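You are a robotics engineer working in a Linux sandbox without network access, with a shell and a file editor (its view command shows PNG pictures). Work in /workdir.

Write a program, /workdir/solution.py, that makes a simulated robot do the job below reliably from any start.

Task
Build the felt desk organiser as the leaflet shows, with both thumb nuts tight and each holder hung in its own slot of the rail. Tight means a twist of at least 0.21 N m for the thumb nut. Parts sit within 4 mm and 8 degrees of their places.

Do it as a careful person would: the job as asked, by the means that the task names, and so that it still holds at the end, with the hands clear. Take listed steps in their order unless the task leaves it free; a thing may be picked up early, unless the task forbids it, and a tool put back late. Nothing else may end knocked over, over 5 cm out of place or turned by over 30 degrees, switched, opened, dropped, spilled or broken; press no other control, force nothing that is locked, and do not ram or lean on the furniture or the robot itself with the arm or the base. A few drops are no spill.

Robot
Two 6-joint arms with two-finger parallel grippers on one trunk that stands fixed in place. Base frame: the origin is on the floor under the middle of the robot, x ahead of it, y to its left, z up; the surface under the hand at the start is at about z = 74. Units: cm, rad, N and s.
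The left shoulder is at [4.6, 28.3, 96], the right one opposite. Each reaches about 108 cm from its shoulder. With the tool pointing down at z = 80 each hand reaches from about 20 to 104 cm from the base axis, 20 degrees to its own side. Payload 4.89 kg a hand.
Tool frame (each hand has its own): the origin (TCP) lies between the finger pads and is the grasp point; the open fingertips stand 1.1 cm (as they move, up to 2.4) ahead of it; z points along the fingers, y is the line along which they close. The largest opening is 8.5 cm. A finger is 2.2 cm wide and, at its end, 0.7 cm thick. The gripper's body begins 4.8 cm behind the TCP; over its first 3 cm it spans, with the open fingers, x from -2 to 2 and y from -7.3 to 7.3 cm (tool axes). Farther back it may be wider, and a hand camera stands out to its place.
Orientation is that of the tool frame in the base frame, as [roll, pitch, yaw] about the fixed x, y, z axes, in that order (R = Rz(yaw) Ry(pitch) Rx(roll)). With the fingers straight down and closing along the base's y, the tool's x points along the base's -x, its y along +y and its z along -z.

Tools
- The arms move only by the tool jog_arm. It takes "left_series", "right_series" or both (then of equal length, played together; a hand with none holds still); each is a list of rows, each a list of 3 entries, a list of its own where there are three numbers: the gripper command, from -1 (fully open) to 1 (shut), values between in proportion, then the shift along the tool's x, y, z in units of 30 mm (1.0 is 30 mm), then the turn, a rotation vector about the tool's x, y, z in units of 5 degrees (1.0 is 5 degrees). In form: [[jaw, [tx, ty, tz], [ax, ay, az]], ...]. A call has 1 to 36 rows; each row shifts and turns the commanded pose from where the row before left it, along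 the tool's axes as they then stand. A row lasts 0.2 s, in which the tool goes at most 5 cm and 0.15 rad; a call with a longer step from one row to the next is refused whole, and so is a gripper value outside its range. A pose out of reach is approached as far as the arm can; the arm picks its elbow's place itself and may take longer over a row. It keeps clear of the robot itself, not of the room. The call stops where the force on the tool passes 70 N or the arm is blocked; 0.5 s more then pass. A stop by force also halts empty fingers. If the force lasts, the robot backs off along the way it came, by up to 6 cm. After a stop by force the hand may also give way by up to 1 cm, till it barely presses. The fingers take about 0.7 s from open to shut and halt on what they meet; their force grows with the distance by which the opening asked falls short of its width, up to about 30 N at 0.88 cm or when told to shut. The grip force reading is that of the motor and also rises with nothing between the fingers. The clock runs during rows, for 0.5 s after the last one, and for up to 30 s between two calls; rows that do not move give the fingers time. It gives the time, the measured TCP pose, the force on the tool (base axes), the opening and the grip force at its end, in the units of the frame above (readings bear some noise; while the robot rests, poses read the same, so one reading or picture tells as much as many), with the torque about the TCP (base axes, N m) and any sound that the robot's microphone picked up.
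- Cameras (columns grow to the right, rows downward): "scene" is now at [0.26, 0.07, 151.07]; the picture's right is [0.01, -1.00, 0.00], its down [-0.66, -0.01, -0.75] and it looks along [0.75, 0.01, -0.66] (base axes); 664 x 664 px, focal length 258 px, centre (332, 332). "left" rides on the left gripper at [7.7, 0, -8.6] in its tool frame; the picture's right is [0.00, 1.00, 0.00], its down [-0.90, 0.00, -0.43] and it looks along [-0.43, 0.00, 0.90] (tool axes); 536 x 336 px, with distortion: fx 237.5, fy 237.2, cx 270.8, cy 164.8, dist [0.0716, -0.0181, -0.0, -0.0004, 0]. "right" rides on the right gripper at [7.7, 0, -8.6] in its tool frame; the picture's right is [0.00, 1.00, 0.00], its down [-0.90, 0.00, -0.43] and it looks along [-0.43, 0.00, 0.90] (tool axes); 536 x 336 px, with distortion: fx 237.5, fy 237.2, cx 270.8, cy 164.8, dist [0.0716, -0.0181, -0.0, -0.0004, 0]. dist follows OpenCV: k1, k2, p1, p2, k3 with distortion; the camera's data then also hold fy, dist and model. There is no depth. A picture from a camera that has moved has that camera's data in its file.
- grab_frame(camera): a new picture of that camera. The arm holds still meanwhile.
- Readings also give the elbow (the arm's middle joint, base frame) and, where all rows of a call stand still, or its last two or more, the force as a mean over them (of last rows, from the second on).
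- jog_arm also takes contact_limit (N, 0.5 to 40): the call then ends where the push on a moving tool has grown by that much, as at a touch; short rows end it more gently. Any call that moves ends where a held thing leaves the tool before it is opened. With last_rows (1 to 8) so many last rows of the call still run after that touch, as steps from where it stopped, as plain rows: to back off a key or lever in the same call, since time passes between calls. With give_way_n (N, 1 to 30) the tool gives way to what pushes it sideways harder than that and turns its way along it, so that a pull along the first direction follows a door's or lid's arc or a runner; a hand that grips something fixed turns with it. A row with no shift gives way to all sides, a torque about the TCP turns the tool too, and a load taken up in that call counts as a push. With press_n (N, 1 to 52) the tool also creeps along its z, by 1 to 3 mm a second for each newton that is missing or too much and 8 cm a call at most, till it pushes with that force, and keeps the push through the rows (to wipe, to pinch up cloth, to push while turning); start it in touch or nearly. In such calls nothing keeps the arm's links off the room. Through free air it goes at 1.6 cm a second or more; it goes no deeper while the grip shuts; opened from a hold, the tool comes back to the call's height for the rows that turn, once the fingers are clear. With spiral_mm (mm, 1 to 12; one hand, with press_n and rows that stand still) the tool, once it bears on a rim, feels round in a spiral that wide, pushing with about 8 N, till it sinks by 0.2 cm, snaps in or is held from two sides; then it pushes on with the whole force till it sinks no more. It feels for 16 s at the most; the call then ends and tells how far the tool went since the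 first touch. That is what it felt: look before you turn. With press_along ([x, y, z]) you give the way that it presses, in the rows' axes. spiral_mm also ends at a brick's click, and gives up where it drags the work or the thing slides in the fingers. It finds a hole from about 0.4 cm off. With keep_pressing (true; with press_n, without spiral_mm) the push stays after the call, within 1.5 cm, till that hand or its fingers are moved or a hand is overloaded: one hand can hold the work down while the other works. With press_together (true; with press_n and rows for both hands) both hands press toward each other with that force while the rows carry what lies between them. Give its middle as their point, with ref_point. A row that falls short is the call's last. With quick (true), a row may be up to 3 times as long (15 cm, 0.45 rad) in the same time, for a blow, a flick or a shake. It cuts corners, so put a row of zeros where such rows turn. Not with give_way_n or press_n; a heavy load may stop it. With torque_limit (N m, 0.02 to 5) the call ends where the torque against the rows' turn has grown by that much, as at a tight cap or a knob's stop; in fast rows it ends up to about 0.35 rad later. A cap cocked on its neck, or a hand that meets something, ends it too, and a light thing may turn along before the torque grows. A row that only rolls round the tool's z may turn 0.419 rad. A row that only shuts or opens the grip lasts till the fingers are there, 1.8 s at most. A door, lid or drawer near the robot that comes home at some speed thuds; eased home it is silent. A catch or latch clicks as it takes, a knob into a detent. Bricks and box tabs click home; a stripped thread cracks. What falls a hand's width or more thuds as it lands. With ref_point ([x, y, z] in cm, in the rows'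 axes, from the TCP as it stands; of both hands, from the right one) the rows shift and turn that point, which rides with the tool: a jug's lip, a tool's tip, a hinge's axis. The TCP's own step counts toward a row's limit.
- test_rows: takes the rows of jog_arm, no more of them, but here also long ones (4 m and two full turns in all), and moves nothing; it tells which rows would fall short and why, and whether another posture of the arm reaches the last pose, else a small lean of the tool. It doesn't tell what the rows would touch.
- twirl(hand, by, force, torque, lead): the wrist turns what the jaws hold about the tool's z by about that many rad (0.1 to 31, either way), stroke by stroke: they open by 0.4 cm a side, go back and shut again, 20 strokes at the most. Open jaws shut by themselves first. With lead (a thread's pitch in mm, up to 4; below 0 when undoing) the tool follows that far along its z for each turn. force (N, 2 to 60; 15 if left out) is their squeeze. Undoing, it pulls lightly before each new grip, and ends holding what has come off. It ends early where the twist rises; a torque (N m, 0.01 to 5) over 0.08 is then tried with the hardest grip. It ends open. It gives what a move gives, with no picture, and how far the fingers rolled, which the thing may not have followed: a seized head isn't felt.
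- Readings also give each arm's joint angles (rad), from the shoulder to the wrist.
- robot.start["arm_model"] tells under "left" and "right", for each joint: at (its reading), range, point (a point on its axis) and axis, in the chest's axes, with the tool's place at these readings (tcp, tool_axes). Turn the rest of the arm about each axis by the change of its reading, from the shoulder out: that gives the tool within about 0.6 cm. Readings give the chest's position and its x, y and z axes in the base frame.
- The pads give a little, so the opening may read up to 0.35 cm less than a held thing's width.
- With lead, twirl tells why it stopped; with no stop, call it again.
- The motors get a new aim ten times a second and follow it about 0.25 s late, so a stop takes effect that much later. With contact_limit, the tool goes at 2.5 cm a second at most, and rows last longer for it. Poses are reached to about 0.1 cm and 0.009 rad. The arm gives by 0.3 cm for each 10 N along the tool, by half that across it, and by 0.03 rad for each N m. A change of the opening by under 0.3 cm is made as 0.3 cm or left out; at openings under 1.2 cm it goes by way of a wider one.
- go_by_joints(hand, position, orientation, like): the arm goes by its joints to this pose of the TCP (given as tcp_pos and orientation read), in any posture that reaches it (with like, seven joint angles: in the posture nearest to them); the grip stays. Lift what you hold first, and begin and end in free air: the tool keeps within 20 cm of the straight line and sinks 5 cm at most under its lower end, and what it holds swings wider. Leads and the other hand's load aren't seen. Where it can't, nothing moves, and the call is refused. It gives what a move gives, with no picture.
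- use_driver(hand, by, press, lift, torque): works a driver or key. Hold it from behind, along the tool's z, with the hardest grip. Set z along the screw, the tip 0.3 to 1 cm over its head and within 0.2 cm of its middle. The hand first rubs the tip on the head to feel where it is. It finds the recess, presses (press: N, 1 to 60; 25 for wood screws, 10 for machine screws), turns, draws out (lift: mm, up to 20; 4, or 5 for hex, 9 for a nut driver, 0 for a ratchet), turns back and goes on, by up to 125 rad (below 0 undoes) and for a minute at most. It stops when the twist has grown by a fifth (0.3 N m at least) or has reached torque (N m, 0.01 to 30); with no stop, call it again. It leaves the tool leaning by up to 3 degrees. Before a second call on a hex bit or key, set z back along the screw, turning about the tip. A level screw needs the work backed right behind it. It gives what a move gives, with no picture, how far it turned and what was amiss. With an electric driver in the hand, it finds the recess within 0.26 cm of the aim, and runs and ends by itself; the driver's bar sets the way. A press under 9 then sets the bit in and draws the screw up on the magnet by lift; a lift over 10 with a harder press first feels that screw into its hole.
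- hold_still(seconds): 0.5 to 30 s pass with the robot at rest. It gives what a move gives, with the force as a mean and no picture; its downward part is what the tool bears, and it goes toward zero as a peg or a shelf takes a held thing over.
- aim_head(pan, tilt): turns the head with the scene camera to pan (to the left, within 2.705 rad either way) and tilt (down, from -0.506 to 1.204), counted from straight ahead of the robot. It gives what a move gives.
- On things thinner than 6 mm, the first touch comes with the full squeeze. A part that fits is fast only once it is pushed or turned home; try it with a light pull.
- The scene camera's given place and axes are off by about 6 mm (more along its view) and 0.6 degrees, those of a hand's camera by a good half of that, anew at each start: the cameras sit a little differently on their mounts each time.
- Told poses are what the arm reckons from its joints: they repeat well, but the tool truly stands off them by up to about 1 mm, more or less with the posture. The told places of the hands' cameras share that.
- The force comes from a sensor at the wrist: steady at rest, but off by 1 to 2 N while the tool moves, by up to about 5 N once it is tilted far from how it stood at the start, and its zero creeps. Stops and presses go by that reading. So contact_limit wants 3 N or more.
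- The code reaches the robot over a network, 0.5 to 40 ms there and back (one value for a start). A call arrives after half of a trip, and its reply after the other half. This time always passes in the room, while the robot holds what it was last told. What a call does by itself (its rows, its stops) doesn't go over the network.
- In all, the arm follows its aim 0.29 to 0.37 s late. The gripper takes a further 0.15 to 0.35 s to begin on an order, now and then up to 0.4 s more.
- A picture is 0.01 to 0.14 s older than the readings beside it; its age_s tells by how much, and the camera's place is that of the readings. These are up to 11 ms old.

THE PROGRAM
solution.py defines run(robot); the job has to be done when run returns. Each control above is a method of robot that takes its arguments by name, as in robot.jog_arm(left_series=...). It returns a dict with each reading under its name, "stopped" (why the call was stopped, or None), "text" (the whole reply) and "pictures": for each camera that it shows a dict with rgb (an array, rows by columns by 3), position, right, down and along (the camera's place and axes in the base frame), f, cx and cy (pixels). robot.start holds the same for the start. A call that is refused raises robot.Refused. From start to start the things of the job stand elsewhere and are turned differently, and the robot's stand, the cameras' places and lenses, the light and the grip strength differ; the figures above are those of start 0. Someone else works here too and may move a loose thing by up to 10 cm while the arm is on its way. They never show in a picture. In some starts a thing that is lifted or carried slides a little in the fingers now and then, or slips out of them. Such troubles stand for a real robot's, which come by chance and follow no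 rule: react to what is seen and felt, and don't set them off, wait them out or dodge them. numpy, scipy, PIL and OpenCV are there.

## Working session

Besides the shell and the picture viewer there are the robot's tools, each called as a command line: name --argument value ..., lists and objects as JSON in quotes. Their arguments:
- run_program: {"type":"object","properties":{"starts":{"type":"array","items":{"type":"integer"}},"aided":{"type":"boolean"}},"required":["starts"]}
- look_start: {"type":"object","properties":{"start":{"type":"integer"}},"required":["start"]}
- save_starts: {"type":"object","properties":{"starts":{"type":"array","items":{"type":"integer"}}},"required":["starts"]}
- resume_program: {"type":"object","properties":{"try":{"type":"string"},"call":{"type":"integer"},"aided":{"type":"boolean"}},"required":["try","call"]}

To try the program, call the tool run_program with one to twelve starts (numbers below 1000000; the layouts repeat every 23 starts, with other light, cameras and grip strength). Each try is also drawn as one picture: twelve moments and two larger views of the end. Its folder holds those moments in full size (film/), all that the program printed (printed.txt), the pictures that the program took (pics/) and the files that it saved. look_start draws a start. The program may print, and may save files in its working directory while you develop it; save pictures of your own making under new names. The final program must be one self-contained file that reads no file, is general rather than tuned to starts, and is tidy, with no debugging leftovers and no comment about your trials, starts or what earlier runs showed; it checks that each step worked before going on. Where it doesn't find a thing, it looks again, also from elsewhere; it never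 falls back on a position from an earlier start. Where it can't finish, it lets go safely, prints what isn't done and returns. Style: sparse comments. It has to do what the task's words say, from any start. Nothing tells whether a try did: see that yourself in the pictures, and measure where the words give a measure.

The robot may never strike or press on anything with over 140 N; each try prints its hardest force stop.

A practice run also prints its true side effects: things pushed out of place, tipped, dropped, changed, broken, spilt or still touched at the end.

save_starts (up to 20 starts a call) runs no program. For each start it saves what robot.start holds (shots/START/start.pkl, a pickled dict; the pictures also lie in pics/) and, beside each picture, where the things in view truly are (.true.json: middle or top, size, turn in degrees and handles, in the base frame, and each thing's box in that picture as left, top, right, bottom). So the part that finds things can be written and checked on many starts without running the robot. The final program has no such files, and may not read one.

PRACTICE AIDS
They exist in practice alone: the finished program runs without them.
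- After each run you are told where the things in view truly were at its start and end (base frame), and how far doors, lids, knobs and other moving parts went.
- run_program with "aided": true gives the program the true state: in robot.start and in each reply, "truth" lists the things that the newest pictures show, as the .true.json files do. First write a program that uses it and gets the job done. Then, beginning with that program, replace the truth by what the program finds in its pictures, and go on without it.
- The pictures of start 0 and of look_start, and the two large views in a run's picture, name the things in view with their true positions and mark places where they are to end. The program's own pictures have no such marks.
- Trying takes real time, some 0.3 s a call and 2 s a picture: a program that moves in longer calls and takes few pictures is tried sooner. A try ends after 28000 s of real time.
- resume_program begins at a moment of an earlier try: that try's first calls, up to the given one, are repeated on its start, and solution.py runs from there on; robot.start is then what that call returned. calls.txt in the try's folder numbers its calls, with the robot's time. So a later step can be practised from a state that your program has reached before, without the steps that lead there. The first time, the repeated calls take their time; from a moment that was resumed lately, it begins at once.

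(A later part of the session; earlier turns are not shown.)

```bash
cd /workdir; cat dev/src/d_* dev/src/e_*
```

```text
# Moving

CAMERA = pose((7.69, 0, -8.62), np.array([[0, 1, 0], [-0.9028, 0, -0.4301], [-0.4301, 0, 0.9028]]).T)
TOP = Solids.boxes([(40, 140, -150, 150, TABLE - 10, TABLE)])
LINKS = np.array([[0, 0, 6, 4.2], [0, 0, 6, 4.2], [0, 0, 7, 4.4], [0, 0, 19.6, 5.2]])
REACH = 80.6


class Trouble(Exception):
    """A step did not work; it may be tried again."""


class NoWay(Trouble):
    """There is no clear path or no grasp."""


class Lost(Trouble):
    """A part is not where it was believed to be."""

    def __init__(self, part, how):
        super().__init__(f"the {part.name} {how}")
        part.lost = True


class Arm:
    def __init__(self, name):
        self.name, self.side = name, 1 if name == "left" else -1
        self.shoulder = np.array([6.0, 42.0 * self.side, 96.0])
        self.home = pose((50, 42 * self.side, 110), DOWN)
        self.camera, self.width, self.asked = Camera(), 8.5, 8.5
        self.T = self.aim = self.load = self.free_load = self.part = self.hold = self.span = None
        self.shunned = []

    def joints(self, T):
        """The arm's plane (radial, normal), the middle wrist axis, and the wrist's root from the shoulder."""
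        wrist = T[..., :3, 3] - 24.22 * T[..., :3, 2] - self.shoulder
        span = np.maximum(np.hypot(wrist[..., 0], wrist[..., 1]), 13.4)
        heading = np.arctan2(wrist[..., 1], wrist[..., 0]) + self.side * np.arcsin(13.36 / span)
        radial = np.stack([np.cos(heading), np.sin(heading), 0 * heading], -1)
        normal = np.cross(Z, radial)
        axis = np.cross(T[..., :3, 2], normal)
        return radial, normal, axis, wrist - 9.98 * unit(axis)

    def posture(self, T):
        """How far the arm is stretched, the roll of its last joint, and whether it can take the pose."""
        radial, normal, axis, root = self.joints(T)
        stretch = np.hypot(dot(root, radial), root[..., 2])
        roll = np.arctan2(dot(T[..., :3, 1], axis), -dot(T[..., :3, 0], axis))
        lean = self.side * dot(T[..., :3, 2], normal)
        ok = (stretch < REACH) & (dot(root, radial) > 15) & (abs(roll) < 2.97) & (lean < 0.8) & (lean > -0.94)
        return stretch, roll, ok

    def links(self, T):
        radial, normal, axis, root = self.joints(T)
        axis, out = unit(axis), dot(root, radial)
        stretch = np.clip(np.hypot(out, root[..., 2]), 5, 81.6)
        rise = np.arctan2(root[..., 2], out) + np.arccos((42.5 ** 2 + stretch ** 2 - 39.2 ** 2) / (85 * stretch))
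        elbow = 42.5 * (np.cos(rise)[..., None] * radial + np.sin(rise)[..., None] * Z) - 0.7 * self.side * normal
        end = root + 12.66 * self.side * normal
        parts = [(T[..., :3, 3] - 20 * T[..., :3, 2] - self.shoulder, T[..., :3, 2], axis),
                 (root + 4 * axis, axis, normal), (root + 7 * self.side * normal, normal, axis),
                 ((end + elbow) / 2, unit(end - elbow), normal)]
        return Solids(np.stack([pose(self.shoulder + p, np.stack([x, np.cross(z, x), z], -1))
                                for p, z, x in parts], -3), LINKS)

    def solids(self, T=None, loaded=True):
        T = self.T if T is None else T
        solids = self.links(T) + hand_solids(self.width).at(T)
        return solids + self.part.shape.solids.at(T @ self.hold) if self.part and loaded else solids

    def grip(self, part, grasp, width):
        self.part, self.hold, self.span, part.shots = part, inv(grasp), width, []
        if width < 1:
            part.form = SQUEEZED.get(part.name, part.shape)

    def release(self):
        part, self.part = self.part, None
        if part:
            part.form = part.shape
        return part

    def is_home(self):
        return apart(self.T, self.home)[0] < 3

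    def can_follow(self, path):
        _, roll, ok = self.posture(path)
        return ok[1:].all() and abs(np.diff(roll)).max() < 1

    def swing(self, A, B, long_way, bulge):
        """A path from A to B that turns about the vertical and keeps within reach."""
        x, y, z, w = Rotation.from_matrix(B[:3, :3] @ A[:3, :3].T).as_quat()
        yaw = (2 * np.arctan2(z, w) + np.pi) % (2 * np.pi) - np.pi
        yaw -= long_way * np.sign(yaw) * 2 * np.pi
        lean = rotvec(rot(-yaw * Z) @ B[:3, :3] @ A[:3, :3].T)
        t = np.linspace(0, 1, 4 + int((apart(A, B)[0] + 2 * norm(bulge)) / 1.6 + 12 * (abs(yaw) + norm(lean))))[:, None]
        path = pose(A[:3, 3] * (1 - t) + B[:3, 3] * t + np.sin(np.pi * t) * bulge,
                    rot(t * yaw * Z) @ rot(t * lean) @ A[:3, :3])
        path[1:-1] = self.pulled_in(path[1:-1], max(REACH - 1.5, *self.posture(np.array([A, B]))[0]))
        return path

    def pulled_in(self, T, limit=REACH - 0.7):
        for _ in range(3):
            T = pose(-self.joints(T)[0] * np.maximum(self.posture(T)[0] - limit, 0)[..., None]) @ T
        return T

    def routes(self, goal, obstacles, room):
        """Clear paths to the goal as their legs: up, across and down. Short ones that carry over the table lead."""
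        start_gap, goal_gap = self.solids(np.array([self.T, goal])).gap(obstacles)
        rises, known = (0, 3, 6, 10, 15, 21, 28), {}

        def upright(T, rise, gap):
            if (id(T), rise) not in known:
                path = straight(T, self.pulled_in(pose(rise * Z) @ T) if rise else T)
                clear = self.can_follow(path) and self.solids(path).gap(obstacles).min() > min(gap - 0.12, 0.8)
                known[id(T), rise] = path if clear or not rise else None
            return known[id(T), rise]

        bulges = np.array([(0, 0, 0), (-10, 0, 0), (-20, 0, 0), (-12, 14, 0), (-12, -14, 0), (-32, 0, 0),
                           (6, 0, 0)])
        choices = sorted(product(rises, rises, (0, 1), bulges),
                         key=lambda c: c[0] + c[1] + 25 * c[2] + 1.2 * norm(c[3]))
        detours = [(*RNG.choice(rises[:6], 2), RNG.random() < 0.2, RNG.normal((0, 0, 3), (12, 12, 4))) for _ in range(900)]
        passes = [(1.8, 4, choices), (0.9, 4, choices), (0.9, 4, detours[:150])] * bool(self.part)
        passes += [(1.8, 0, choices), (0.7, 0, choices), (0.7, 0, detours)]
        for margin, inland, (first, last, long_way, bulge) in ((*p[:2], c) for p in passes for c in p[2]):
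            up, down = upright(self.T, first, start_gap), upright(goal, last, goal_gap)
            if up is None or down is None:
                continue
            path = self.swing(up[-1], down[-1], long_way, bulge)
            if inland:
                border = room(place(path @ self.hold, self.part.shape.middle))
                if border.min() < min(inland, border[0] - 1, border[-1] - 1):
                    continue
            if not self.can_follow(path) or self.solids(path[::5]).gap(obstacles).min() < min(start_gap, goal_gap, 0.5):
                continue
            steps = np.arange(len(path))
            needed = np.minimum(margin, np.minimum(start_gap - 0.05 + 0.3 * steps + first,
                                                   goal_gap - 0.05 + 0.3 * steps[::-1] + last))
            if (self.solids(path).gap(obstacles) > needed).all():
                yield [leg for leg, needed in ((up, first), (path, True), (down[::-1], last)) if needed]

    def rows(self, poses):
        steps = inv(poses[:-1]) @ poses[1:]
        return [[1 - self.asked / 4.25, (T[:3, 3] / 3).tolist(), (np.degrees(rotvec(T)) / 5).tolist()] for T in steps]


def timed(start, legs, pace):
    """A pose for each row along the legs, each leg eased at both ends; pace is in cm a row."""
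    poses = [start[None]]
    for leg in legs:
        leg = np.concatenate([poses[-1][-1:], leg[1:]])
        distance, angle = apart(leg[:-1], leg[1:])
        done = np.r_[0, np.cumsum(np.maximum(distance / pace, angle / min(7.5, 2.5 * pace)) + 1e-6)]
        t = np.linspace(0, 1, int(1.4 * done[-1]) + 2)[1:]
        at = np.interp((t - 0.4 * np.sin(2 * np.pi * t) / (2 * np.pi)) * done[-1], done, np.arange(len(leg)))
        i = np.minimum(at.astype(int), len(leg) - 2)
        poses.append(between(leg[i], leg[i + 1], at - i))
    return np.concatenate(poses)


class Workbench:
    """The robot and what it believes about the things on the table."""

    def __init__(self, robot):
        self.robot = robot
        self.left, self.right = self.arms = Arm("left"), Arm("right")
        self.parts = {name: Thing(name, shape) for name, shape in SHAPES.items()}
        self.base = self.parts["base"]
        self.fixtures, self.table, self.bare, self.misses = [], None, None, 0
        self.read(robot.start, True)

    def other(self, arm):
        return self.right if arm is self.left else self.left

    def free_arms(self):
        return [arm for arm in self.arms if not arm.part]

    def things(self, *but):
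        """Everything with a known pose; what is mounted counts as part of the base."""
        return [t for t in self.fixtures + list(self.parts.values())
                if not t.lost and t not in but and t not in self.base.mounted]

    def holder(self, part):
        return next((arm for arm in self.arms if arm.part is part), None)

    def obstacles(self, arm, *but):
        return TOP + solids_of(self.things(arm.part, *but)) + self.other(arm).solids(loaded=False)

    def room(self, points):
        """How far points are from the table's edge."""
        cells = np.clip(((points[..., :2] - CORNER[:2]) / CELL).round().astype(int), 0, CELLS[:2] - 1)
        return self.bare[cells[..., 0], cells[..., 1]]

    def read(self, reply, anew=False):
        """Takes in a reply. After a stop the robot aims at the pose that it has."""
        for arm in self.arms:
            R = Rotation.from_euler("xyz", reply[arm.name + "_orientation"]).as_matrix()
            arm.T, arm.width = pose(reply[arm.name + "_tcp_pos"], R), reply[arm.name + "_opening"]
            arm.load = np.r_[reply[arm.name + "_ft_force"], reply[arm.name + "_moment"]]
            if anew or reply["stopped"]:
                arm.aim = arm.T
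            if arm.part:
                arm.part.T = arm.T @ arm.hold
        for arm in self.arms:
            if arm.part and arm.width < arm.asked + 0.07:
                raise Lost(arm.release(), f"slipped out of the {arm.name} hand")
        return reply

    def jog(self, paths, **limits):
        """Moves one or both arms by the steps between poses, and tells why they were stopped."""
        for i in range(0, max(map(len, paths.values())) - 1, 36):
            pieces = {arm: path[i:i + 37] for arm, path in paths.items()}
            reply = self.robot.jog_arm(**{arm.name + "_series": arm.rows(p) for arm, p in pieces.items()}, **limits)
            for arm, piece in pieces.items():
                arm.aim = arm.aim @ inv(piece[0]) @ piece[-1]
            if self.read(reply)["stopped"]:
                return reply["stopped"]
            for arm in paths:
                distance, angle = apart(arm.aim, arm.T)
                if distance > 1.5 or angle > 5:
                    orientation = Rotation.from_matrix(arm.T[:3, :3]).as_euler("xyz")
                    self.read(self.robot.go_by_joints(hand=arm.name, position=arm.T[:3, 3].tolist(),
                                                      orientation=orientation.tolist()), True)
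                    return "it fell short"
        return None

    def glide(self, arm, goal, pace=1.5, **limits):
        return self.jog({arm: timed(arm.T, [straight(arm.T, goal)], pace)}, **limits)

    def feel(self, arm):
        """The steady force and moment on the hand."""
        self.read(self.robot.hold_still(seconds=1.0))
        return arm.load

    def jaws(self, arm, width):
        arm.asked = float(np.clip(width, 0, 8.5))
        self.jog({arm: np.array([arm.T, arm.T])})

    def find_way(self, arm, goal, tries):
        """A path that is clear of the things and that the robot says it can follow, or None."""
        for legs in islice(arm.routes(goal, self.obstacles(arm), self.room), tries):
            path = timed(arm.aim, legs, 3.2 if arm.part else 4.4)
            rows = arm.rows(path[np.linspace(0, len(path) - 1, min(len(path), 37)).astype(int)])
            if "fall short" not in self.robot.test_rows(**{arm.name + "_series": rows})["text"]:
                return path
        return None

    def travel(self, arm, goal, insist=True):
        distance, angle = apart(arm.T, goal)
        if distance < 0.5 and angle < 1.5:
            return
        other, path = self.other(arm), self.find_way(arm, goal, 25 if insist else 4)
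        for idle in (other, arm):
            if path is None and insist and not idle.part and goal is not arm.home and not idle.is_home():
                self.withdraw(idle)
                path = self.find_way(arm, goal, 25)
        stopped = "it has no clear way" if path is None else self.jog({arm: path})
        if stopped:
            arm.shunned += [goal] * insist
            raise NoWay(f"the {arm.name} arm did not get there: {stopped}")

    def withdraw(self, arm):
        self.travel(arm, arm.home)

    def make_room(self, arm):
        if not self.other(arm).part:
            self.withdraw(self.other(arm))


# Looking

OVERVIEW = [(62, 5, 113, 10, 10), (80, 2, 113, 0, 12), (82, 28, 112, -15, 3), (86, 30, 112, -135, 4),
            (84, 36, 110, -85, 8), (62, 30, 113, -5, 8)]
UNSEEN = fixture_shape([(58, 135, -90, 70, TABLE, TABLE + 20)])
IN_FINGERS = np.array([0.4, 0.06, 0.4, 0.006, 0.04, 0.006])
SETTLED = np.array([0.3, 0.3, 0.001, 1e-4, 1e-4, 0.01])
PUSHED = np.array([0.6, 0.6, 0.001, 1e-4, 1e-4, 0.015])
PLAUSIBLE = 0.33


def insight(cameras, edge_sets, blockers):
    """How well each camera pose would tell where the edge sets are, relative to each other."""
    doubt = np.zeros((len(cameras), 3, 3))
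    for edges in edge_sets:
        edges = edges[::1 + len(edges) // 150]
        for i, T in enumerate(cameras):
            rays = edges[:, :3] - T[:3, 3]
            x, y, z = (rays @ T[:3, :3]).T
            ok = (z > 5) & (abs(x) < z) & (y > -0.62 * z) & (y < np.where(abs(x) < 0.2 * z, 0.4, 0.1) * z)
            if ok.any():
                ok[ok] = ~blockers.hide(edges[ok, :3], T[:3, 3])
            across = np.cross(edges[ok, 3:6], unit(rays[ok]))
            distance = norm(rays[ok], axis=1).mean() if ok.any() else 99
            doubt[i] += (EYE + 12 * inv(across.T @ across + 0.01 * EYE)) * distance ** 2
    way = unit(edge_sets[0][:, :3].mean(0) - cameras[:, :3, 3])
    return inv(doubt + 3e4 * way[:, :, None] * way[:, None])


class Lookout(Workbench):
    """Finds the things and keeps their poses up to date."""

    def shoot(self, arm):
        picture = self.robot.grab_frame(camera=arm.name)["pictures"][arm.name]
        return Shot(picture, arm.camera, hand_solids(arm.width)[:-1].at(arm.T) + self.other(arm).solids(loaded=False))

    def look_from(self, arm, T, insist=True):
        """A list with the shot from a tool pose, empty if the arm cannot get there."""
        if arm.asked < 8 and (arm.links(arm.T) + hand_solids(8.5).at(arm.T)).gap(self.obstacles(arm)) > 1:
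            self.jaws(arm, 8.5)
        try:
            self.travel(arm, T, insist)
        except NoWay:
            return []
        return [self.shoot(arm)]

    def viewpoints(self, arm, target, distances, keep_out):
        """The free tool poses from which the arm's camera looks at a point."""
        heading, dip, distance, roll = np.array(list(product(range(0, 360, 15), (10, 22, 35, 50, 65, 82), distances,
                                                             (0, 180)))).T
        R = about(Z, heading) @ about(Y, dip - 64.5) @ DOWN @ CAMERA[:3, :3] @ about(Z, roll)
        tools = pose(target - R[:, :, 2] * distance[:, None], R @ about(X, -9)) @ inv(CAMERA)
        stretch, roll, ok = arm.posture(tools)
        tools = tools[ok & (stretch < REACH - 1) & (abs(roll) < 2.7) & (tools[:, 2, 2] < -0.3)]
        return tools[(arm.links(tools) + hand_solids(8.5).at(tools)).gap(self.obstacles(arm) + keep_out) > 2.2]

    def look_around(self, arm, edge_sets, count, distances, keep_out=NOTHING, height_weight=0.6):
        """Shots by one arm from the places that together show the edge sets best."""
        tools = self.viewpoints(arm, edge_sets[0][:, :3].mean(0), distances, keep_out)
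        gain = insight(tools @ CAMERA, edge_sets, solids_of(self.things()) + self.other(arm).solids(loaded=False))
        gain *= np.exp(RNG.normal(size=(len(gain), 1, 1)) * 0.3 * min(self.misses, 2))
        shots, known = [], 1e-5 * EYE
        for _ in range(count + 5):
            if len(shots) == count or not len(tools):
                break
            distance, angle = apart(tools, arm.T)
            to_come = 2e-4 * (count - len(shots) > 1) * EYE
            doubt = np.einsum("nii,i->n", inv(known + gain + to_come), (1, 1, height_weight))
            best = np.argmin(doubt * (1 + distance / 250 + angle / 500))
            shot = self.look_from(arm, tools[best], False)
            shots, known = shots + shot, known + gain[best] * len(shot)
            distance, angle = apart(tools, tools[best])
            fresh = (distance > 7) | (angle > 90) & (not shot)
            tools, gain = tools[fresh], gain[fresh]
        return shots

    def close_ups(self, edges, count=2, distances=(19, 26)):
        """Shots of some edges by the free arm that is nearest to them, or else by the other."""
        shots = []
        for arm in sorted(self.free_arms(), key=lambda a: norm(a.shoulder - edges[:, :3].mean(0))):
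            if len(shots) < count:
                self.make_room(arm)
                shots += self.look_around(arm, [edges], count - len(shots), distances)
        return shots

    def overview(self):
        shots = []
        for arm in self.free_arms():
            self.make_room(arm)
            for x, y, z, heading, tilt in OVERVIEW:
                R = about(Z, heading * arm.side) @ about(Y, -tilt) @ DOWN
                shots += self.look_from(arm, arm.pulled_in(pose((x, arm.side * (y + 4) - 4, z) - R @ CAMERA[:3, 3], R)))
        return shots

    def others(self, *but):
        return solids_of(self.things(*but))

    def calibrate(self, shots):
        found = [part for part in self.parts.values() if not part.lost]
        doubts = [doubt_of(part) + (0, 0, 0.5 * (7 < part.shape.radius < 16), 0, 0, 0) for part in found]
        adjust(found, doubts, shots, solids_of(self.fixtures), (5, 4, 3, 2, 2), True, True)

    def survey(self):
        """Finds every part, the fixtures and the bare places of the table."""
        self.fixtures = [Thing("unseen", UNSEEN, pose())]
        shots = self.overview()
        space = Space(shots)
        self.table = space.table
        self.fixtures = [Thing("leaflet", LEAFLET, T) for T in space.leaflets()]
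        plain = [p for p in self.parts.values() if p is self.base or p.shape.colour in HUES]
        for group in (plain, [p for p in self.parts.values() if p not in plain]):
            for part in group:
                value, part.T = search(part.shape, space, self.things())
                part.lost = value < 0.2
            self.calibrate(shots)
            for part in group:
                if not part.lost:
                    part.T = polish(part.shape, [part.T], shots, self.others(part))[1]
            self.calibrate(shots)
            space.project()
        for part in self.parts.values():
            part.shots = [] if part.lost else best_shots(part, shots)
            if part.lost or merit(part, part.shots, self.others(part)) < SURE and self.confirm(part) < 0.45:
                with suppress(Lost):
                    self.locate(part, shots)
        self.note_fixtures(space)

    def note_fixtures(self, space):
        """Adds the holders that the posts and panels stand in, and whatever else is not bare table."""
        first, second, panel = (self.parts[name] for name in ("first post", "second post", "narrow panel"))
        if all(not post.lost and post.lowest() > TABLE + 1 for post in (first, second)):
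            a, b = first.T[:2, 3], second.T[:2, 3]
            T = pose((*(a + b) / 2, TABLE), rot(np.arctan2(*(b - a)[::-1]) * Z))
            self.fixtures.append(Thing("peg holder", PEG_HOLDER, T))
        if not panel.lost and panel.lowest() > TABLE + 0.3:
            T = pose((*panel.centre()[:2], TABLE), rot(np.arctan2(*panel.T[1::-1, 0]) * Z))
            self.fixtures.append(Thing("slotted holder", SLOTTED_HOLDER, T))
        known = np.zeros(self.table.shape, np.uint8)
        for corners in solids_of(self.things()).corners():
            cv2.fillConvexPoly(known, cv2.convexHull(np.int32((corners[:, 1::-1] - CORNER[1::-1]) / CELL + 0.5)), 1)
        seen = space.seen.reshape(CELLS)[..., 0] > 2
        odd = (space.ground("wood") < 0.2) & seen & ~np.bool_(cv2.dilate(known, np.ones((11, 11))))
        odd = cv2.morphologyEx(odd * cv2.erode(self.table, np.ones((7, 7))), cv2.MORPH_OPEN, np.ones((3, 3)))
        for outline in cv2.findContours(odd, cv2.RETR_EXTERNAL, cv2.CHAIN_APPROX_SIMPLE)[0]:
            middle, (a, b), angle = cv2.minAreaRect(np.float32(outline[..., ::-1] * CELL + CORNER[:2]))
            if middle[0] < 104:
                shape = fixture_shape([(-a / 2 - 0.3, a / 2 + 0.3, -b / 2 - 0.3, b / 2 + 0.3, 0, 2.5)])
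                self.fixtures.append(Thing("stranger", shape, pose((*middle, TABLE), about(Z, angle))))
        self.bare = cv2.distanceTransform(np.uint8(self.table * seen), cv2.DIST_L2, 5) * CELL

    def confirm(self, part, leaning=False):
        """Looks closely at where the part is thought to be, and gives the merit of its pose."""
        shots = self.close_ups(part.edges(), 2, (19, 26) if part.shape.radius < 10 else (24, 31))
        if not shots:
            return 0.0
        part.shots = shots + part.shots
        part.move(polish(part.shape, [part.T], best_shots(part, part.shots, 4) + shots, self.others(part), leaning)[1])
        return merit(part, shots, self.others(part))

    def locate(self, part, shots=()):
        """Looks for a part around its last place, then over the whole table."""
        shots, tried, best = list(shots), [], (0.0, part.T)
        for wide, enough in ((False, 0.45), (True, 0.42), (True, 0.37)):
            if wide:
                shots = shots[-14:] + self.overview()
            elif not shots:
                around = ring(*part.centre()[:2], TABLE + 2, 9, 40)
                shots = self.close_ups(np.vstack([around, line(around[0, :3], around[0, :3] + 3 * Z)]), 4, (32,))
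            space = Space(shots, self.table)
            for leaning in (False, True):
                value, T = search(part.shape, space, self.things(part), leaning) if best[0] < SURE else (0, None)
                if value > PLAUSIBLE and is_new(part.shape, T, tried, 0.5, 8):
                    tried.append(T)
                    part.move(T)
                    part.lost, part.shots = False, best_shots(part, shots)
                    best = max(best, (self.confirm(part, leaning), part.T, part.shots), key=lambda found: found[0])
            part.lost = best[0] < enough
            if not part.lost:
                part.move(best[1])
                part.shots = best[2]
                return
        part.searches += 1
        raise Lost(part, "was not found")

    def spread(self, part):
        """The likely errors of a part's pose: it slides between the pads that hold it, or else keeps its place."""
        arm = self.holder(part)
        if not arm:
            return np.diag(np.minimum(doubt_of(part), (0.15, 0.15, 0.06, *[0.1 / max(part.shape.radius, 5)] * 3)))
        R = arm.T[:3, :3]
        spread = block_diag(R, R)
        spread[:3, 3:] = np.cross(R.T, part.centre() - place(arm.T, 1.5 * Z)).T
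        return spread * IN_FINGERS

    def follow(self, thing, spread, shots):
        """Moves the thing's pose to where the shots show it, near its last place; tells whether they do."""
        weight, seen, T = track(thing, spread, shots, self.others(thing))
        if seen < 0.45 and len(shots) > 1:
            farther = track(thing, 3 * spread, shots, self.others(thing))
            if farther[0] > weight + 3 and farther[1] > seen + 0.05:
                _, seen, T = farther
        if seen > PLAUSIBLE:
            thing.move(T)
        return seen > PLAUSIBLE

    def refit(self, part, shots, with_base=False, doubt=None):
        """Corrects the pose of a part that is about where it is believed to be; tells whether it was seen."""
        arm, base, before = self.holder(part), self.base, self.base.T
        if with_base and not self.follow(base, np.diag(PUSHED), shots):
            raise Lost(base, "is not where it was")
        if not arm:
            part.move(base.T @ inv(before) @ part.T)
        spread = self.spread(part) if doubt is None else np.diag(doubt)
        if not self.follow(part, spread, shots):
            return False
        if with_base:
            adjust([part, base], [spread @ spread.T, SETTLED], shots, self.others(part, base), (3, 2, 1.5, 1.5),
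                   shake=True, careful=True)
        if arm:
            arm.hold = inv(arm.T) @ part.T
        return True
```

```bash
cd /workdir; cat dev/src/f_*; cat dev/z_debug.py
```

```text
# Handling

NEVER, BACK, SPARE = np.inf, 5.0, 0.8
MEETING = np.array([66.0, 0.0, 100.0])
LEANS = pose(R=about(X, np.array([0, -9, 9])))


def strain(arm, tools):
    stretch, roll, ok = arm.posture(tools)
    cost = 2.5 * (1 + tools[..., 2, 2]) + 1.5 * ramp(stretch, REACH - 3, REACH) + ramp(abs(roll), 2.5, 2.97)
    for T in arm.shunned:
        cost += 4 * (norm(tools[..., :3, 3] - T[:3, 3], axis=-1) < 11) * ramp(dot(tools[..., :3, :3], T[:3, :3]).sum(-1), 2.6, 3)
    return np.where(ok & (tools[..., 2, 2] < 0.3), cost, NEVER)


def effort(arm, grasps, way, obstacles, cost=0.0, lean=LEANS[0]):
    """For each grasp, how awkward it is to take the part along a way and to reach or leave it at the way's end."""
    tools = way[:, None] @ grasps.T @ lean
    tools = np.concatenate([tools, tools[-1:] @ pose(-BACK * Z)])
    cost = cost + strain(arm, tools).max(0)
    which = np.flatnonzero(cost < NEVER)
    if len(which):
        low = grasps.hands(which, SPARE).at(tools[-2, which]).lowest() < TABLE + 0.1
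        cost[which[low]], which = NEVER, which[~low]
    if len(which):
        hands = grasps.hands(which, SPARE).at(tools[:, which])
        gap = np.minimum(hands.gap(obstacles, 1.0), arm.links(tools[:, which]).gap(obstacles + TOP, 2.0) - 1).min(0)
        cost[which] += np.where(gap > -0.3, 2.5 * ramp(gap, 1.0, 0.1) ** 2 + 24 * ramp(gap, 0.15, -0.3), NEVER)
    return cost


def lowered(T, height=3.0):
    return pose(np.outer((height, 0), Z)) @ T


def fetching(arms, part, obstacles):
    """The effort to pick a part up, by lean, arm and grasp. A small part lines itself up with a leaning hand."""
    leans = zip((0, 8, 8), LEANS[:3 if part.shape.radius < 7 else 1])
    return np.array([[effort(arm, part.shape.grasps, lowered(part.T), obstacles, fee, lean) for arm in arms]
                     for fee, lean in leans])


class Plan:
    """Finds how to get a part to one of some goals: at once, by setting it down, or from hand to hand."""

    def __init__(self, bench, part, ways, allowed=None, keep_out=None):
        self.bench, self.part, self.arms, self.ways = bench, part, bench.arms, ways
        self.obstacles, grasps, holder = bench.others(part), part.shape.grasps, bench.holder(part)
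        if holder:
            grasps = Grasps([(grasps.T, grasps.width, grasps.poor), (inv(holder.hold)[None], [holder.span], [0.0])])
            self.start = np.full((2, len(grasps.T)), NEVER)
            self.start[self.arms.index(holder), -1] = 0
        else:
            efforts = fetching(self.arms, part, self.obstacles)
            self.start, self.leans = efforts.min(0), dict(zip(self.arms, efforts.argmin(0)))
        self.grasps, self.keep_out = grasps, keep_out
        barred = np.where(allowed(grasps.T), 0, NEVER) if allowed else 0
        self.ends = np.array([[effort(arm, grasps, way, keep_out or self.obstacles, barred) for way in ways]
                              or [np.zeros(len(grasps.T))] for arm in self.arms])
        self.holding = np.tile(grasps.poor, (2, 1))
        if holder:
            self.holding[self.arms.index(bench.other(holder)), -1] = NEVER
        self.cost, self.step = self.best_step(must_rest=keep_out is not None)

    def best_step(self, must_rest):
        """The cost of the best plan and its first step: arm, grasp, what to do, and where."""
        finish = self.ends.min(1) + self.holding
        total = self.start + finish
        a, g = np.unravel_index(total.argmin(), total.shape)
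        best = NEVER if must_rest else total[a, g], (self.arms[a], g, "mount", self.ends[a, :, g].argmin())
        if best[0] < 8.5 or self.start.min() == NEVER:
            return best
        best = min(best, self.by_table(finish, must_rest), key=lambda option: option[0])
        if best[0] > 14 and not must_rest:
            best = min(best, self.by_hand(finish), key=lambda option: option[0])
        return best

    def resting_places(self):
        shape, bench = self.part.shape, self.bench
        spots = np.c_[np.mgrid[63:92:1.5, -50:46:1.5].reshape(2, -1).T, np.full(20 * 64, TABLE)]
        crowd = self.obstacles + self.keep_out if self.keep_out else self.obstacles
        space = Solids.boxes([(0, 0, 0, 0, 0, 12)]).at(pose(spots)).gap(crowd, 9.0)
        worth = np.minimum(space, 1.5 * bench.room(spots)) - 0.03 * norm(spots - self.part.centre(), axis=1)
        left, right = (arm.posture(pose(spots + 5 * Z, DOWN))[0] < REACH - 3 for arm in self.arms)
        places, turns = [], about(Z, np.arange(0, 360, 30 if shape.radius < 10 else 15))
        for zone in (left & right, left, right) * 2 + (left & right,):
            spot = spots[np.where(zone, worth, -NEVER).argmax()]
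            worth[norm(spots - spot, axis=1) < 8] = -NEVER
            places.append(pose(spot, turns)[:, None] @ shape.rests)
        kinds = np.tile(np.arange(len(shape.rests)), sum(map(len, places)))
        places = np.concatenate(places).reshape(-1, 4, 4)
        ok = (shape.solids.at(places).gap(crowd) > 1.5) & (bench.room(carry(places, shape.corners)).min(1) > 1.5)
        return places[ok], kinds[ok]

    def by_table(self, finish, must_rest):
        places, kinds = self.resting_places()
        if not len(places):
            return NEVER, None
        grasps, shape = self.grasps, self.part.shape
        above = grasps.hands(slice(None), SPARE).at(shape.rests[:, None] @ grasps.T).lowest() > 0.1
        j, g = np.nonzero(above[kinds])
        at = np.full((2, len(places), len(grasps.T)), NEVER, np.float32)
        at[:, j, g] = [strain(arm, places[j] @ grasps.T[g]) for arm in self.arms]
        fee = 3 + 0.3 * (place(places, shape.weight_at)[:, 2] - TABLE) + 0.01 * apart(places, self.part.T)[0]
        crowd = self.obstacles + self.keep_out if must_rest else self.obstacles
        checked = set()
        while len(checked) < 150:
            stages, onward = [], finish
            for _ in range(3):
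                later = fee + (at + onward[:, None]).min((0, 2))
                stages.append((onward, later))
                onward = np.minimum(finish, self.holding + (at + later[:, None]).min(1))
            via = at + later[:, None]
            total = self.start + self.holding + via.min(1)
            a, g = np.unravel_index(total.argmin(), total.shape)
            if total[a, g] == NEVER:
                break
            chain = [via[a, :, g].argmin()]
            for (onward, _), (_, later) in zip(stages[::-1], stages[-2::-1]):
                b, h = np.unravel_index((at[:, chain[-1]] + onward).argmin(), onward.shape)
                if onward[b, h] < finish[b, h]:
                    chain.append((at[b, :, h] + later).argmin())
            if checked.issuperset(chain):
                return total[a, g], (self.arms[a], g, "set down", places[chain[0]])
            for j in set(chain) - checked:
                at[:, j] = [effort(arm, grasps, lowered(places[j]), crowd) for arm in self.arms]
                checked.add(j)
        return NEVER, None

    def by_hand(self, finish):
        grasps, shape, best = self.grasps, self.part.shape, (NEVER, None)
        R = Rotation.random(500, random_state=RNG).as_matrix()
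        meetings = pose(MEETING - R @ shape.middle, R)
        for a, (giver, taker) in enumerate((self.arms, self.arms[::-1])):
            before, after = self.start[a] + self.holding[a], finish[1 - a]
            gs, hs = (i[cost[i] < NEVER] for cost in (before, after)
                      for i in [np.argsort(cost + RNG.uniform(0, 1.5, len(cost)))[:70]])
            if not len(gs) or not len(hs):
                continue
            hands = grasps.hands(hs, SPARE).at(grasps.T[hs] @ pose(np.outer((0, -2.5, -BACK), Z))[:, None])
            gaps = np.array([hands.gap(hand_solids(grasps.width[g], SPARE).at(grasps.T[g]), 1.0).min(0) for g in gs])
            pairs = before[gs, None] + after[hs] + np.where(gaps > 0.2, 2.5 * ramp(gaps, 1.0, 0.2), NEVER)
            give, take = meetings[:, None] @ grasps.T[gs], meetings[:, None] @ grasps.T[hs]
            total = 4 + pairs + 0.5 * (strain(giver, give)[:, :, None] + strain(taker, take)[:, None])
            for index in np.argsort(total, axis=None)[:3000:6]:
                m, g, h = np.unravel_index(index, total.shape)
                if total[m, g, h] >= best[0]:
                    break
                busy = giver.links(give[m, g]) + hand_solids(grasps.width[gs[g]]).at(give[m, g])
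                tools = take[m, h] @ pose(np.outer((0, -10), Z))
                reaching = taker.links(tools) + hand_solids(8.5)[-3:].at(tools)
                room = self.obstacles + TOP
                if strain(taker, tools).max() < NEVER and min(reaching.gap(busy + room).min(), busy.gap(room)) > 2:
                    best = total[m, g, h], (giver, gs[g], "hand over", (meetings[m], hs[h]))
        return best


class Handler(Lookout):
    """Takes, sets down and hands over parts."""

    def settle(self, arm, goal, within, point=(0, 0, 0)):
        """Creeps on till a point in the tool's frame is where the goal has it."""
        for _ in range(3):
            distance, angle = apart(arm.T, goal, point)
            if distance < within and angle < 6 * within:
                return
            stopped = self.glide(arm, goal, 0.6, contact_limit=8)
            if stopped:
                raise Trouble(f"the {arm.name} hand met something: {stopped}")

    def take(self, arm, part, grasp, width):
        giver = self.holder(part)
        self.make_room(arm)
        obstacles, around = self.obstacles(arm), self.others(part) + self.other(arm).solids(loaded=False)
        tools = part.T @ grasp @ pose(np.outer((10, 8, 6.5, BACK), -Z))
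        gaps = (arm.links(tools) + hand_solids(width, SPARE).at(tools)).gap(obstacles)
        self.travel(arm, tools[np.argmax(arm.posture(tools)[2] * np.minimum(gaps, 1.0))])
        way = straight(arm.T, part.T @ grasp)
        hands = {spare: hand_solids(width + spare).at(way) for spare in (3, 2, 1.4, SPARE)}
        gaps = {spare: min(h.gap(around).min(), h.lowest().min() - TABLE + 0.45, 0.5) for spare, h in hands.items()}
        self.jaws(arm, width + max(gaps, key=gaps.get))
        self.inspect(arm, part)
        self.glide(arm, part.T @ grasp @ pose(-min(BACK, apart(arm.T, part.T @ grasp)[0]) * Z))
        stopped = self.glide(arm, part.T @ grasp, 0.6, contact_limit=6)
        before = part.T
        if stopped or not self.refit(part, [self.shoot(arm)]) or apart(before, part.T, part.shape.middle)[0] > 0.7:
            self.miss(arm, part, "was not where the fingers came down")
        self.settle(arm, part.T @ grasp, 0.12)
        arm.free_load = arm.load
        self.jaws(arm, width - 0.85)
        if not width - 0.45 < arm.width < width + 0.25:
            self.jaws(arm, width + SPARE)
            self.miss(arm, part, "was not gripped as planned")
        if giver:
            self.let_go(giver)
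        arm.grip(part, grasp, width)

    def miss(self, arm, part, how):
        arm.shunned.append(arm.T)
        self.back_off(arm)
        raise Trouble(f"the {part.name} {how}") if self.holder(part) else Lost(part, how)

    def inspect(self, arm, part):
        """Checks from just above the part that it is there and is not lying some other way round."""
        shot = self.shoot(arm)
        if not self.refit(part, [shot]) and not self.holder(part):
            raise Lost(part, "is not where it was")
        if part.shots:
            shots, others = best_shots(part, part.shots, 4) + [shot, shot], self.others(part)
            doubt = doubt_of(part)
            value, T = polish(part.shape, [part.T], shots, others, doubt is FREE)
            if is_new(part.shape, T, [part.T], 1.5, 20) and value > best_fit(part.shape, [part.T], shots, others)[0][0]:
                part.T, part.shots = T, part.shots + [shot]
                raise Trouble(f"the {part.name} lies another way round")

    def back_off(self, arm):
        goal = arm.T @ pose(-BACK * Z)
        self.glide(arm, goal if arm.posture(goal)[2] else arm.pulled_in(goal), 1.0)

    def let_go(self, arm):
        arm.release()
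        self.jaws(arm, arm.span + SPARE)
        self.back_off(arm)

    def lift(self, arm):
        """Draws the held part clear of its surroundings, straight up if that is free."""
        obstacles, heights = self.obstacles(arm), np.arange(0, 24, 0.5)
        aside = about(Z, np.arange(0, 360, 30)) @ X
        best = None
        for way in [Z, -arm.T[:3, 2], *unit(aside + Z), *unit(aside + 0.2 * Z)]:
            path = pose(np.outer(heights, way)) @ arm.T
            gaps = np.where(arm.posture(path)[2], arm.solids(path).gap(obstacles), -NEVER)
            end = np.argmax((gaps > 1.2) | (np.roll(gaps, -1) == -NEVER))
            if end == 0 and gaps[0] > 1.2:
                return
            worth = min(gaps[:end + 1].min() - min(gaps[0], 0) + 0.3, 0) + min(gaps[end] - 0.3, 0)
            if best is None or worth > best[0]:
                best = worth, path[end]
        self.draw_out(arm, best[1])

    def draw_out(self, arm, goal):
        """Pulls gently at the held part; one that sticks is put back and let go, lest it take something along."""
        start, part = arm.T, arm.part
        if self.glide(arm, goal, 0.6, contact_limit=9):
            self.glide(arm, start, 0.6, contact_limit=12)
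            self.let_go(arm)
            arm.shunned.append(start)
            raise Lost(part, "did not come free")

    def set_down(self, arm, T):
        part = arm.part
        self.travel(arm, pose(2 * Z) @ T @ inv(arm.hold))
        self.refit(part, [self.shoot(arm)])
        self.glide(arm, pose(0.6 * Z) @ T @ inv(arm.hold), 0.6, contact_limit=4)
        self.glide(arm, pose(-0.3 * Z) @ T @ inv(arm.hold), 0.12, contact_limit=4)
        part.T = at_height(part.shape, levelled(part.shape, part.T)[0], 0)
        self.let_go(arm)

    def put_aside(self, arm):
        """Sets the held part down anywhere, to be looked for afresh."""
        part = arm.part
        self.advance(Plan(self, part, [], keep_out=NOTHING))
        part.lost = True

    def advance(self, plan):
        """Does the plan's first step, short of mounting; returns the arm if the part is now ready for that."""
        if plan.cost == NEVER:
            raise NoWay(f"no way to handle the {plan.part.name}")
        (arm, g, action, where), part, grasps = plan.step, plan.part, plan.grasps
        if not arm.part:
            self.take(arm, part, grasps.T[g] @ LEANS[plan.leans[arm][g]], grasps.width[g])
            arm.hold = inv(grasps.T[g])
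        if action == "mount":
            return arm
        self.lift(arm)
        if action == "set down":
            self.set_down(arm, where)
        else:
            self.withdraw(self.other(arm))
            self.travel(arm, where[0] @ inv(arm.hold))
            self.take(self.other(arm), part, grasps.T[where[1]], grasps.width[where[1]])
        return None


# ---- development only ----
import re, pickle, traceback, time, builtins
RESUME = None
LIMIT = 1500
LOG = open("log.txt", "w") if __name__ != "sol" else None
TN={'organiser base':('base',(0,-1.85,9.05)),'wide felt panel':('wide panel',(0,0,3.6)),'narrow felt panel':('narrow panel',(0,0,2.5)),'slotted rail':('rail',(0,-.38,1.2)),'top bar':('top bar',(0,0,.5)),
 'pen cup':('pen cup',(0,-1.7,3.75)),'clip dish':('clip dish',(0,-1.6,1.6)),'marker pocket':('marker pocket',(0,-1.02,2.75)),'cable hook':('cable hook',(0,-1.3,2.5)),'grooved post':('post',(.4,0,7.65)),'thumb nut':('nut',(0,0,.8))}
def r_(v, n=2): return np.round(np.asarray(v, float), n).tolist()
class Proxy:
    def __init__(s, robot): s.r, s.n, s.start, s.Refused, s.truth, s.clock = robot, 0, robot.start, robot.Refused, None, 0
    def __getattr__(s, name):
        def call(**k):
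            if s.n > LIMIT: raise RuntimeError("call limit")
            o = getattr(s.r, name)(**k)
            if name == "test_rows":
                s.n += 1
                if "fall short" in o["text"]: LOG.write(f"  {s.n} TEST " + re.sub(r"(\d+, )+", "..", o["text"])[:200] + "\n")
                return o
            s.text = o["text"]; s.n += 1; s.clock = o.get("clock", s.clock)
            if name == "grab_frame": s.truth = o.get("truth"); return o
            who = [f.name for f in traceback.extract_stack()[:-1] if f.name not in ("jog", "call", "persist", "build", "run", "w", "advance", "mount", "<module>", "glide", "_run_code")][-2:]
            hs = [h for h in ("left", "right") if h + "_series" in k or k.get("hand") == h or name == "hold_still" and o[h + "_opening"] < 8]
            LOG.write(f"  {s.n} t{s.clock:.0f} {'/'.join(who)} " + " ".join(f"{h[0]} p{r_(o[h+'_tcp_pos'])} F{r_(o[h+'_ft_force'],1)} M{r_(o[h+'_moment'])} w{o[h+'_opening']}" for h in hs)
                      + (f" STOP {o['stopped']}" if o["stopped"] else "") + (f" HEARD {o['heard']}" if o.get("heard") else "") + "\n"); LOG.flush()
            if name == "twirl": LOG.write("TWIRL " + " | ".join(l for l in o["text"].split("\n") if not l.startswith(("left_", "right_", "chest", "head"))) + "\n")
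            return o
        return call
def log(*a):
    LOG.write(f"# {PROXY.n} " + " ".join(map(str, a)) + "\n"); LOG.flush()
def print(*a):
    log("PRINT", *a); builtins.print(PROXY.n, *a)
def vs_truth(part):
    out = ""
    key = part.name.split()[-1] if part.shape in (POST, NUT) else part.name
    c = [(t, place(part.T, TN[t["name"]][1]) - t["centre"]) for t in PROXY.truth or [] if TN.get(t["name"], [0])[0] == key]
    if c:
        t, e = min(c, key=lambda x: norm(x[1]))
        out = f" err{r_(e)} yaw{np.degrees(np.arctan2(part.T[1,0],part.T[0,0])):.1f}/{t['yaw']} tilt{np.degrees(np.arccos(min(1,part.T[2,2]))):.1f}/{t['tilt']}"
    return out
def overlay(shots, things, others, centre, name, size):
    ims = []
    for shot in shots[-6:]:
        half = int(np.clip(size * 237 / norm(shot.eye - centre), 40, 170)); sc = 200 / half
        o = shot.project(np.array([centre], float))[0][0].round() - half
        im = cv2.warpAffine((255 * (shot.image / 255) ** .7).astype("uint8"), np.array([[sc, 0, -o[0] * sc], [0, sc, -o[1] * sc]], float), (400, 400), flags=cv2.INTER_CUBIC)
        for t in things:
            for f in sightings(t, [shot], others + solids_of([x for x in things if x is not t]), 1.5):
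                for q, off, g in zip((f.uv - o) * sc, f.offset, f.strength):
                    cv2.circle(im, (int(q[0] * 16), int(q[1] * 16)), 16, (0, 255, 0) if g > 6 and abs(off) < .8 else (255, 0, 255), -1, cv2.LINE_AA, 4)
        ims.append(im[::-1, ::-1] if shot.R[2, 1] > 0 else im)
    if ims: cv2.imwrite(f"ov_{PROXY.n:04d}_{name.replace(' ', '_')}.jpg", np.hstack(ims)[:, :, ::-1])
def state(s):
    return dict(n=PROXY.n, parts={n: (p.T, p.lost) for n, p in s.parts.items()}, mounted=[p.name for p in s.base.mounted], table=s.table, bare=None if s.bare is None else s.bare.astype("f2"), site=s.site, tight=[p.name for p in s.tight],
                fixtures=[(t.name, t.T, [tuple(np.c_[t.shape.corners.min(0), t.shape.corners.max(0)].ravel())]) for t in s.fixtures],
                arms=[(a.camera.error, a.camera.wood, a.asked, a.part and a.part.name, a.hold, a.span, a.T, a.width) for a in s.arms])
def record(s, kind, part, shots, **more):
    for h in shots:
        if not hasattr(h, "png"): h.png = cv2.imencode(".png", h.image.astype("uint8"))[1]
    pickle.dump(dict(state(s), part=part.name, truth=PROXY.truth, shots=[(h.told, h.png, h.focal, h.centre, h.lens, h.camera is s.right.camera, h.wood, h.arms.T, h.arms.size) for h in shots], **more), open(f"{kind}_{PROXY.n:04d}.pkl", "wb"))
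SEEN, _track = [], track
def track(*a):
    r = _track(*a); SEEN.append(r[1]); return r
class Debug(Builder):
    def is_caught(s, arm):
        r = super().is_caught(arm); log("caught", r, r_(s.offset(arm.part)[0])); return r
    def refit(s, part, shots, with_base=False, doubt=None):
        T0, B0 = part.T, s.base.T
        record(s, "refit", part, shots, with_base=with_base, doubt=doubt)
        SEEN.clear()
        v = super().refit(part, shots, with_base, doubt)
        extra = f" base moved {r_(s.base.T[:3,3]-B0[:3,3])} {apart(B0,s.base.T)[1]:.2f}deg{vs_truth(s.base)} off {r_(s.offset(part)[0])} {s.offset(part)[1]:.1f}" if with_base else ""
        log(f"refit {part.name} n{len(shots)} seen {r_(SEEN)} moved {r_(part.centre()-place(T0,part.shape.middle))} {apart(T0,part.T)[1]:.1f}deg{vs_truth(part)}{extra}")
        overlay(shots, [part] + [s.base] * with_base, s.others(part, *[s.base] * with_base), part.centre(), part.name, part.shape.radius + 3)
        return v
    def jog(s, paths, **k):
        r = super().jog(paths, **k)
        if r == "it fell short":
            for a, p in paths.items(): log("SHORT", a.name, r_(p[-1][:3, 3]), r_(a.T[:3, 3]), r_(a.posture(p[-1])[:2]), "")
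        return r
    def confirm(s, part, leaning=False):
        T0 = part.T
        ok = super().confirm(part, leaning)
        record(s, "confirm", part, part.shots[:8], leaning=leaning, T0=T0)
        log(f"confirm {part.name} {ok:.2f} leaning {leaning} at {r_(part.centre(),1)} merit {merit(part, part.shots[:2], s.others(part)):.2f}{vs_truth(part)}")
        overlay(part.shots[:2], [part], s.others(part), part.centre(), "c_" + part.name, part.shape.radius + 3)
        return ok
    def advance(s, plan):
        if plan.step:
            arm, g, act, _ = plan.step; T = plan.part.T @ plan.grasps.T[g]
            log(f"plan {plan.part.name} {arm.name} {act} cost {plan.cost:.1f} tool z{r_(T[:3,2])} x{r_(T[:3,0])} at {r_(plan.grasps.T[g][:3,3],1)}")
        return super().advance(plan)
    def survey(s):
        if RESUME:
            st = pickle.load(open(RESUME, "rb")); PROXY.n = 0
            for n, (T, lost) in st["parts"].items(): s.parts[n].T, s.parts[n].lost = T, lost
            s.base.mounted = [s.parts[n] for n in st["mounted"]]; s.tight = {s.parts[n] for n in st.get("tight", ["first nut", "second nut"])}
            s.fixtures = [Thing(n, {"leaflet": LEAFLET, "peg holder": PEG_HOLDER, "slotted holder": SLOTTED_HOLDER}.get(n) or fixture_shape(b), T) for n, T, b in st["fixtures"]]
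            s.table, s.bare, s.site = st["table"], st["bare"], st["site"]
            for a, (e, w, asked, part, hold, span, *_) in zip(s.arms, st["arms"]):
                a.camera.error, a.camera.wood, a.asked, a.part, a.hold, a.span = e, w, asked, s.parts.get(part), hold, span
            return
        super().survey()
        log("survey", [(t.name, r_(t.centre(), 0)) for t in s.fixtures], [r_(a.camera.error, 3) for a in s.arms])
        for p in s.parts.values(): log(f"  {p.name} {r_(p.centre(),1)} merit {merit(p, p.shots, s.others(p)):.2f}{vs_truth(p)}")
    def persist(s, step, *needed):
        def w():
            pickle.dump(state(s), open(f"st_{PROXY.n:04d}.pkl", "wb"))
            return step()
        return super().persist(w, *needed)
_Builder, _run = Builder, run
def run(robot):
    global PROXY, Builder
    PROXY, Builder = Proxy(robot), Debug
    t0, c0 = time.time(), time.process_time()
    try: _run(PROXY)
    except Exception: log(traceback.format_exc()); builtins.print(traceback.format_exc()[-900:])
    builtins.print(f"calls {PROXY.n} clock {PROXY.clock:.0f} wall {time.time()-t0:.0f} cpu {time.process_time()-c0:.0f} MB {__import__('resource').getrusage(0).ru_maxrss//1024}")
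```

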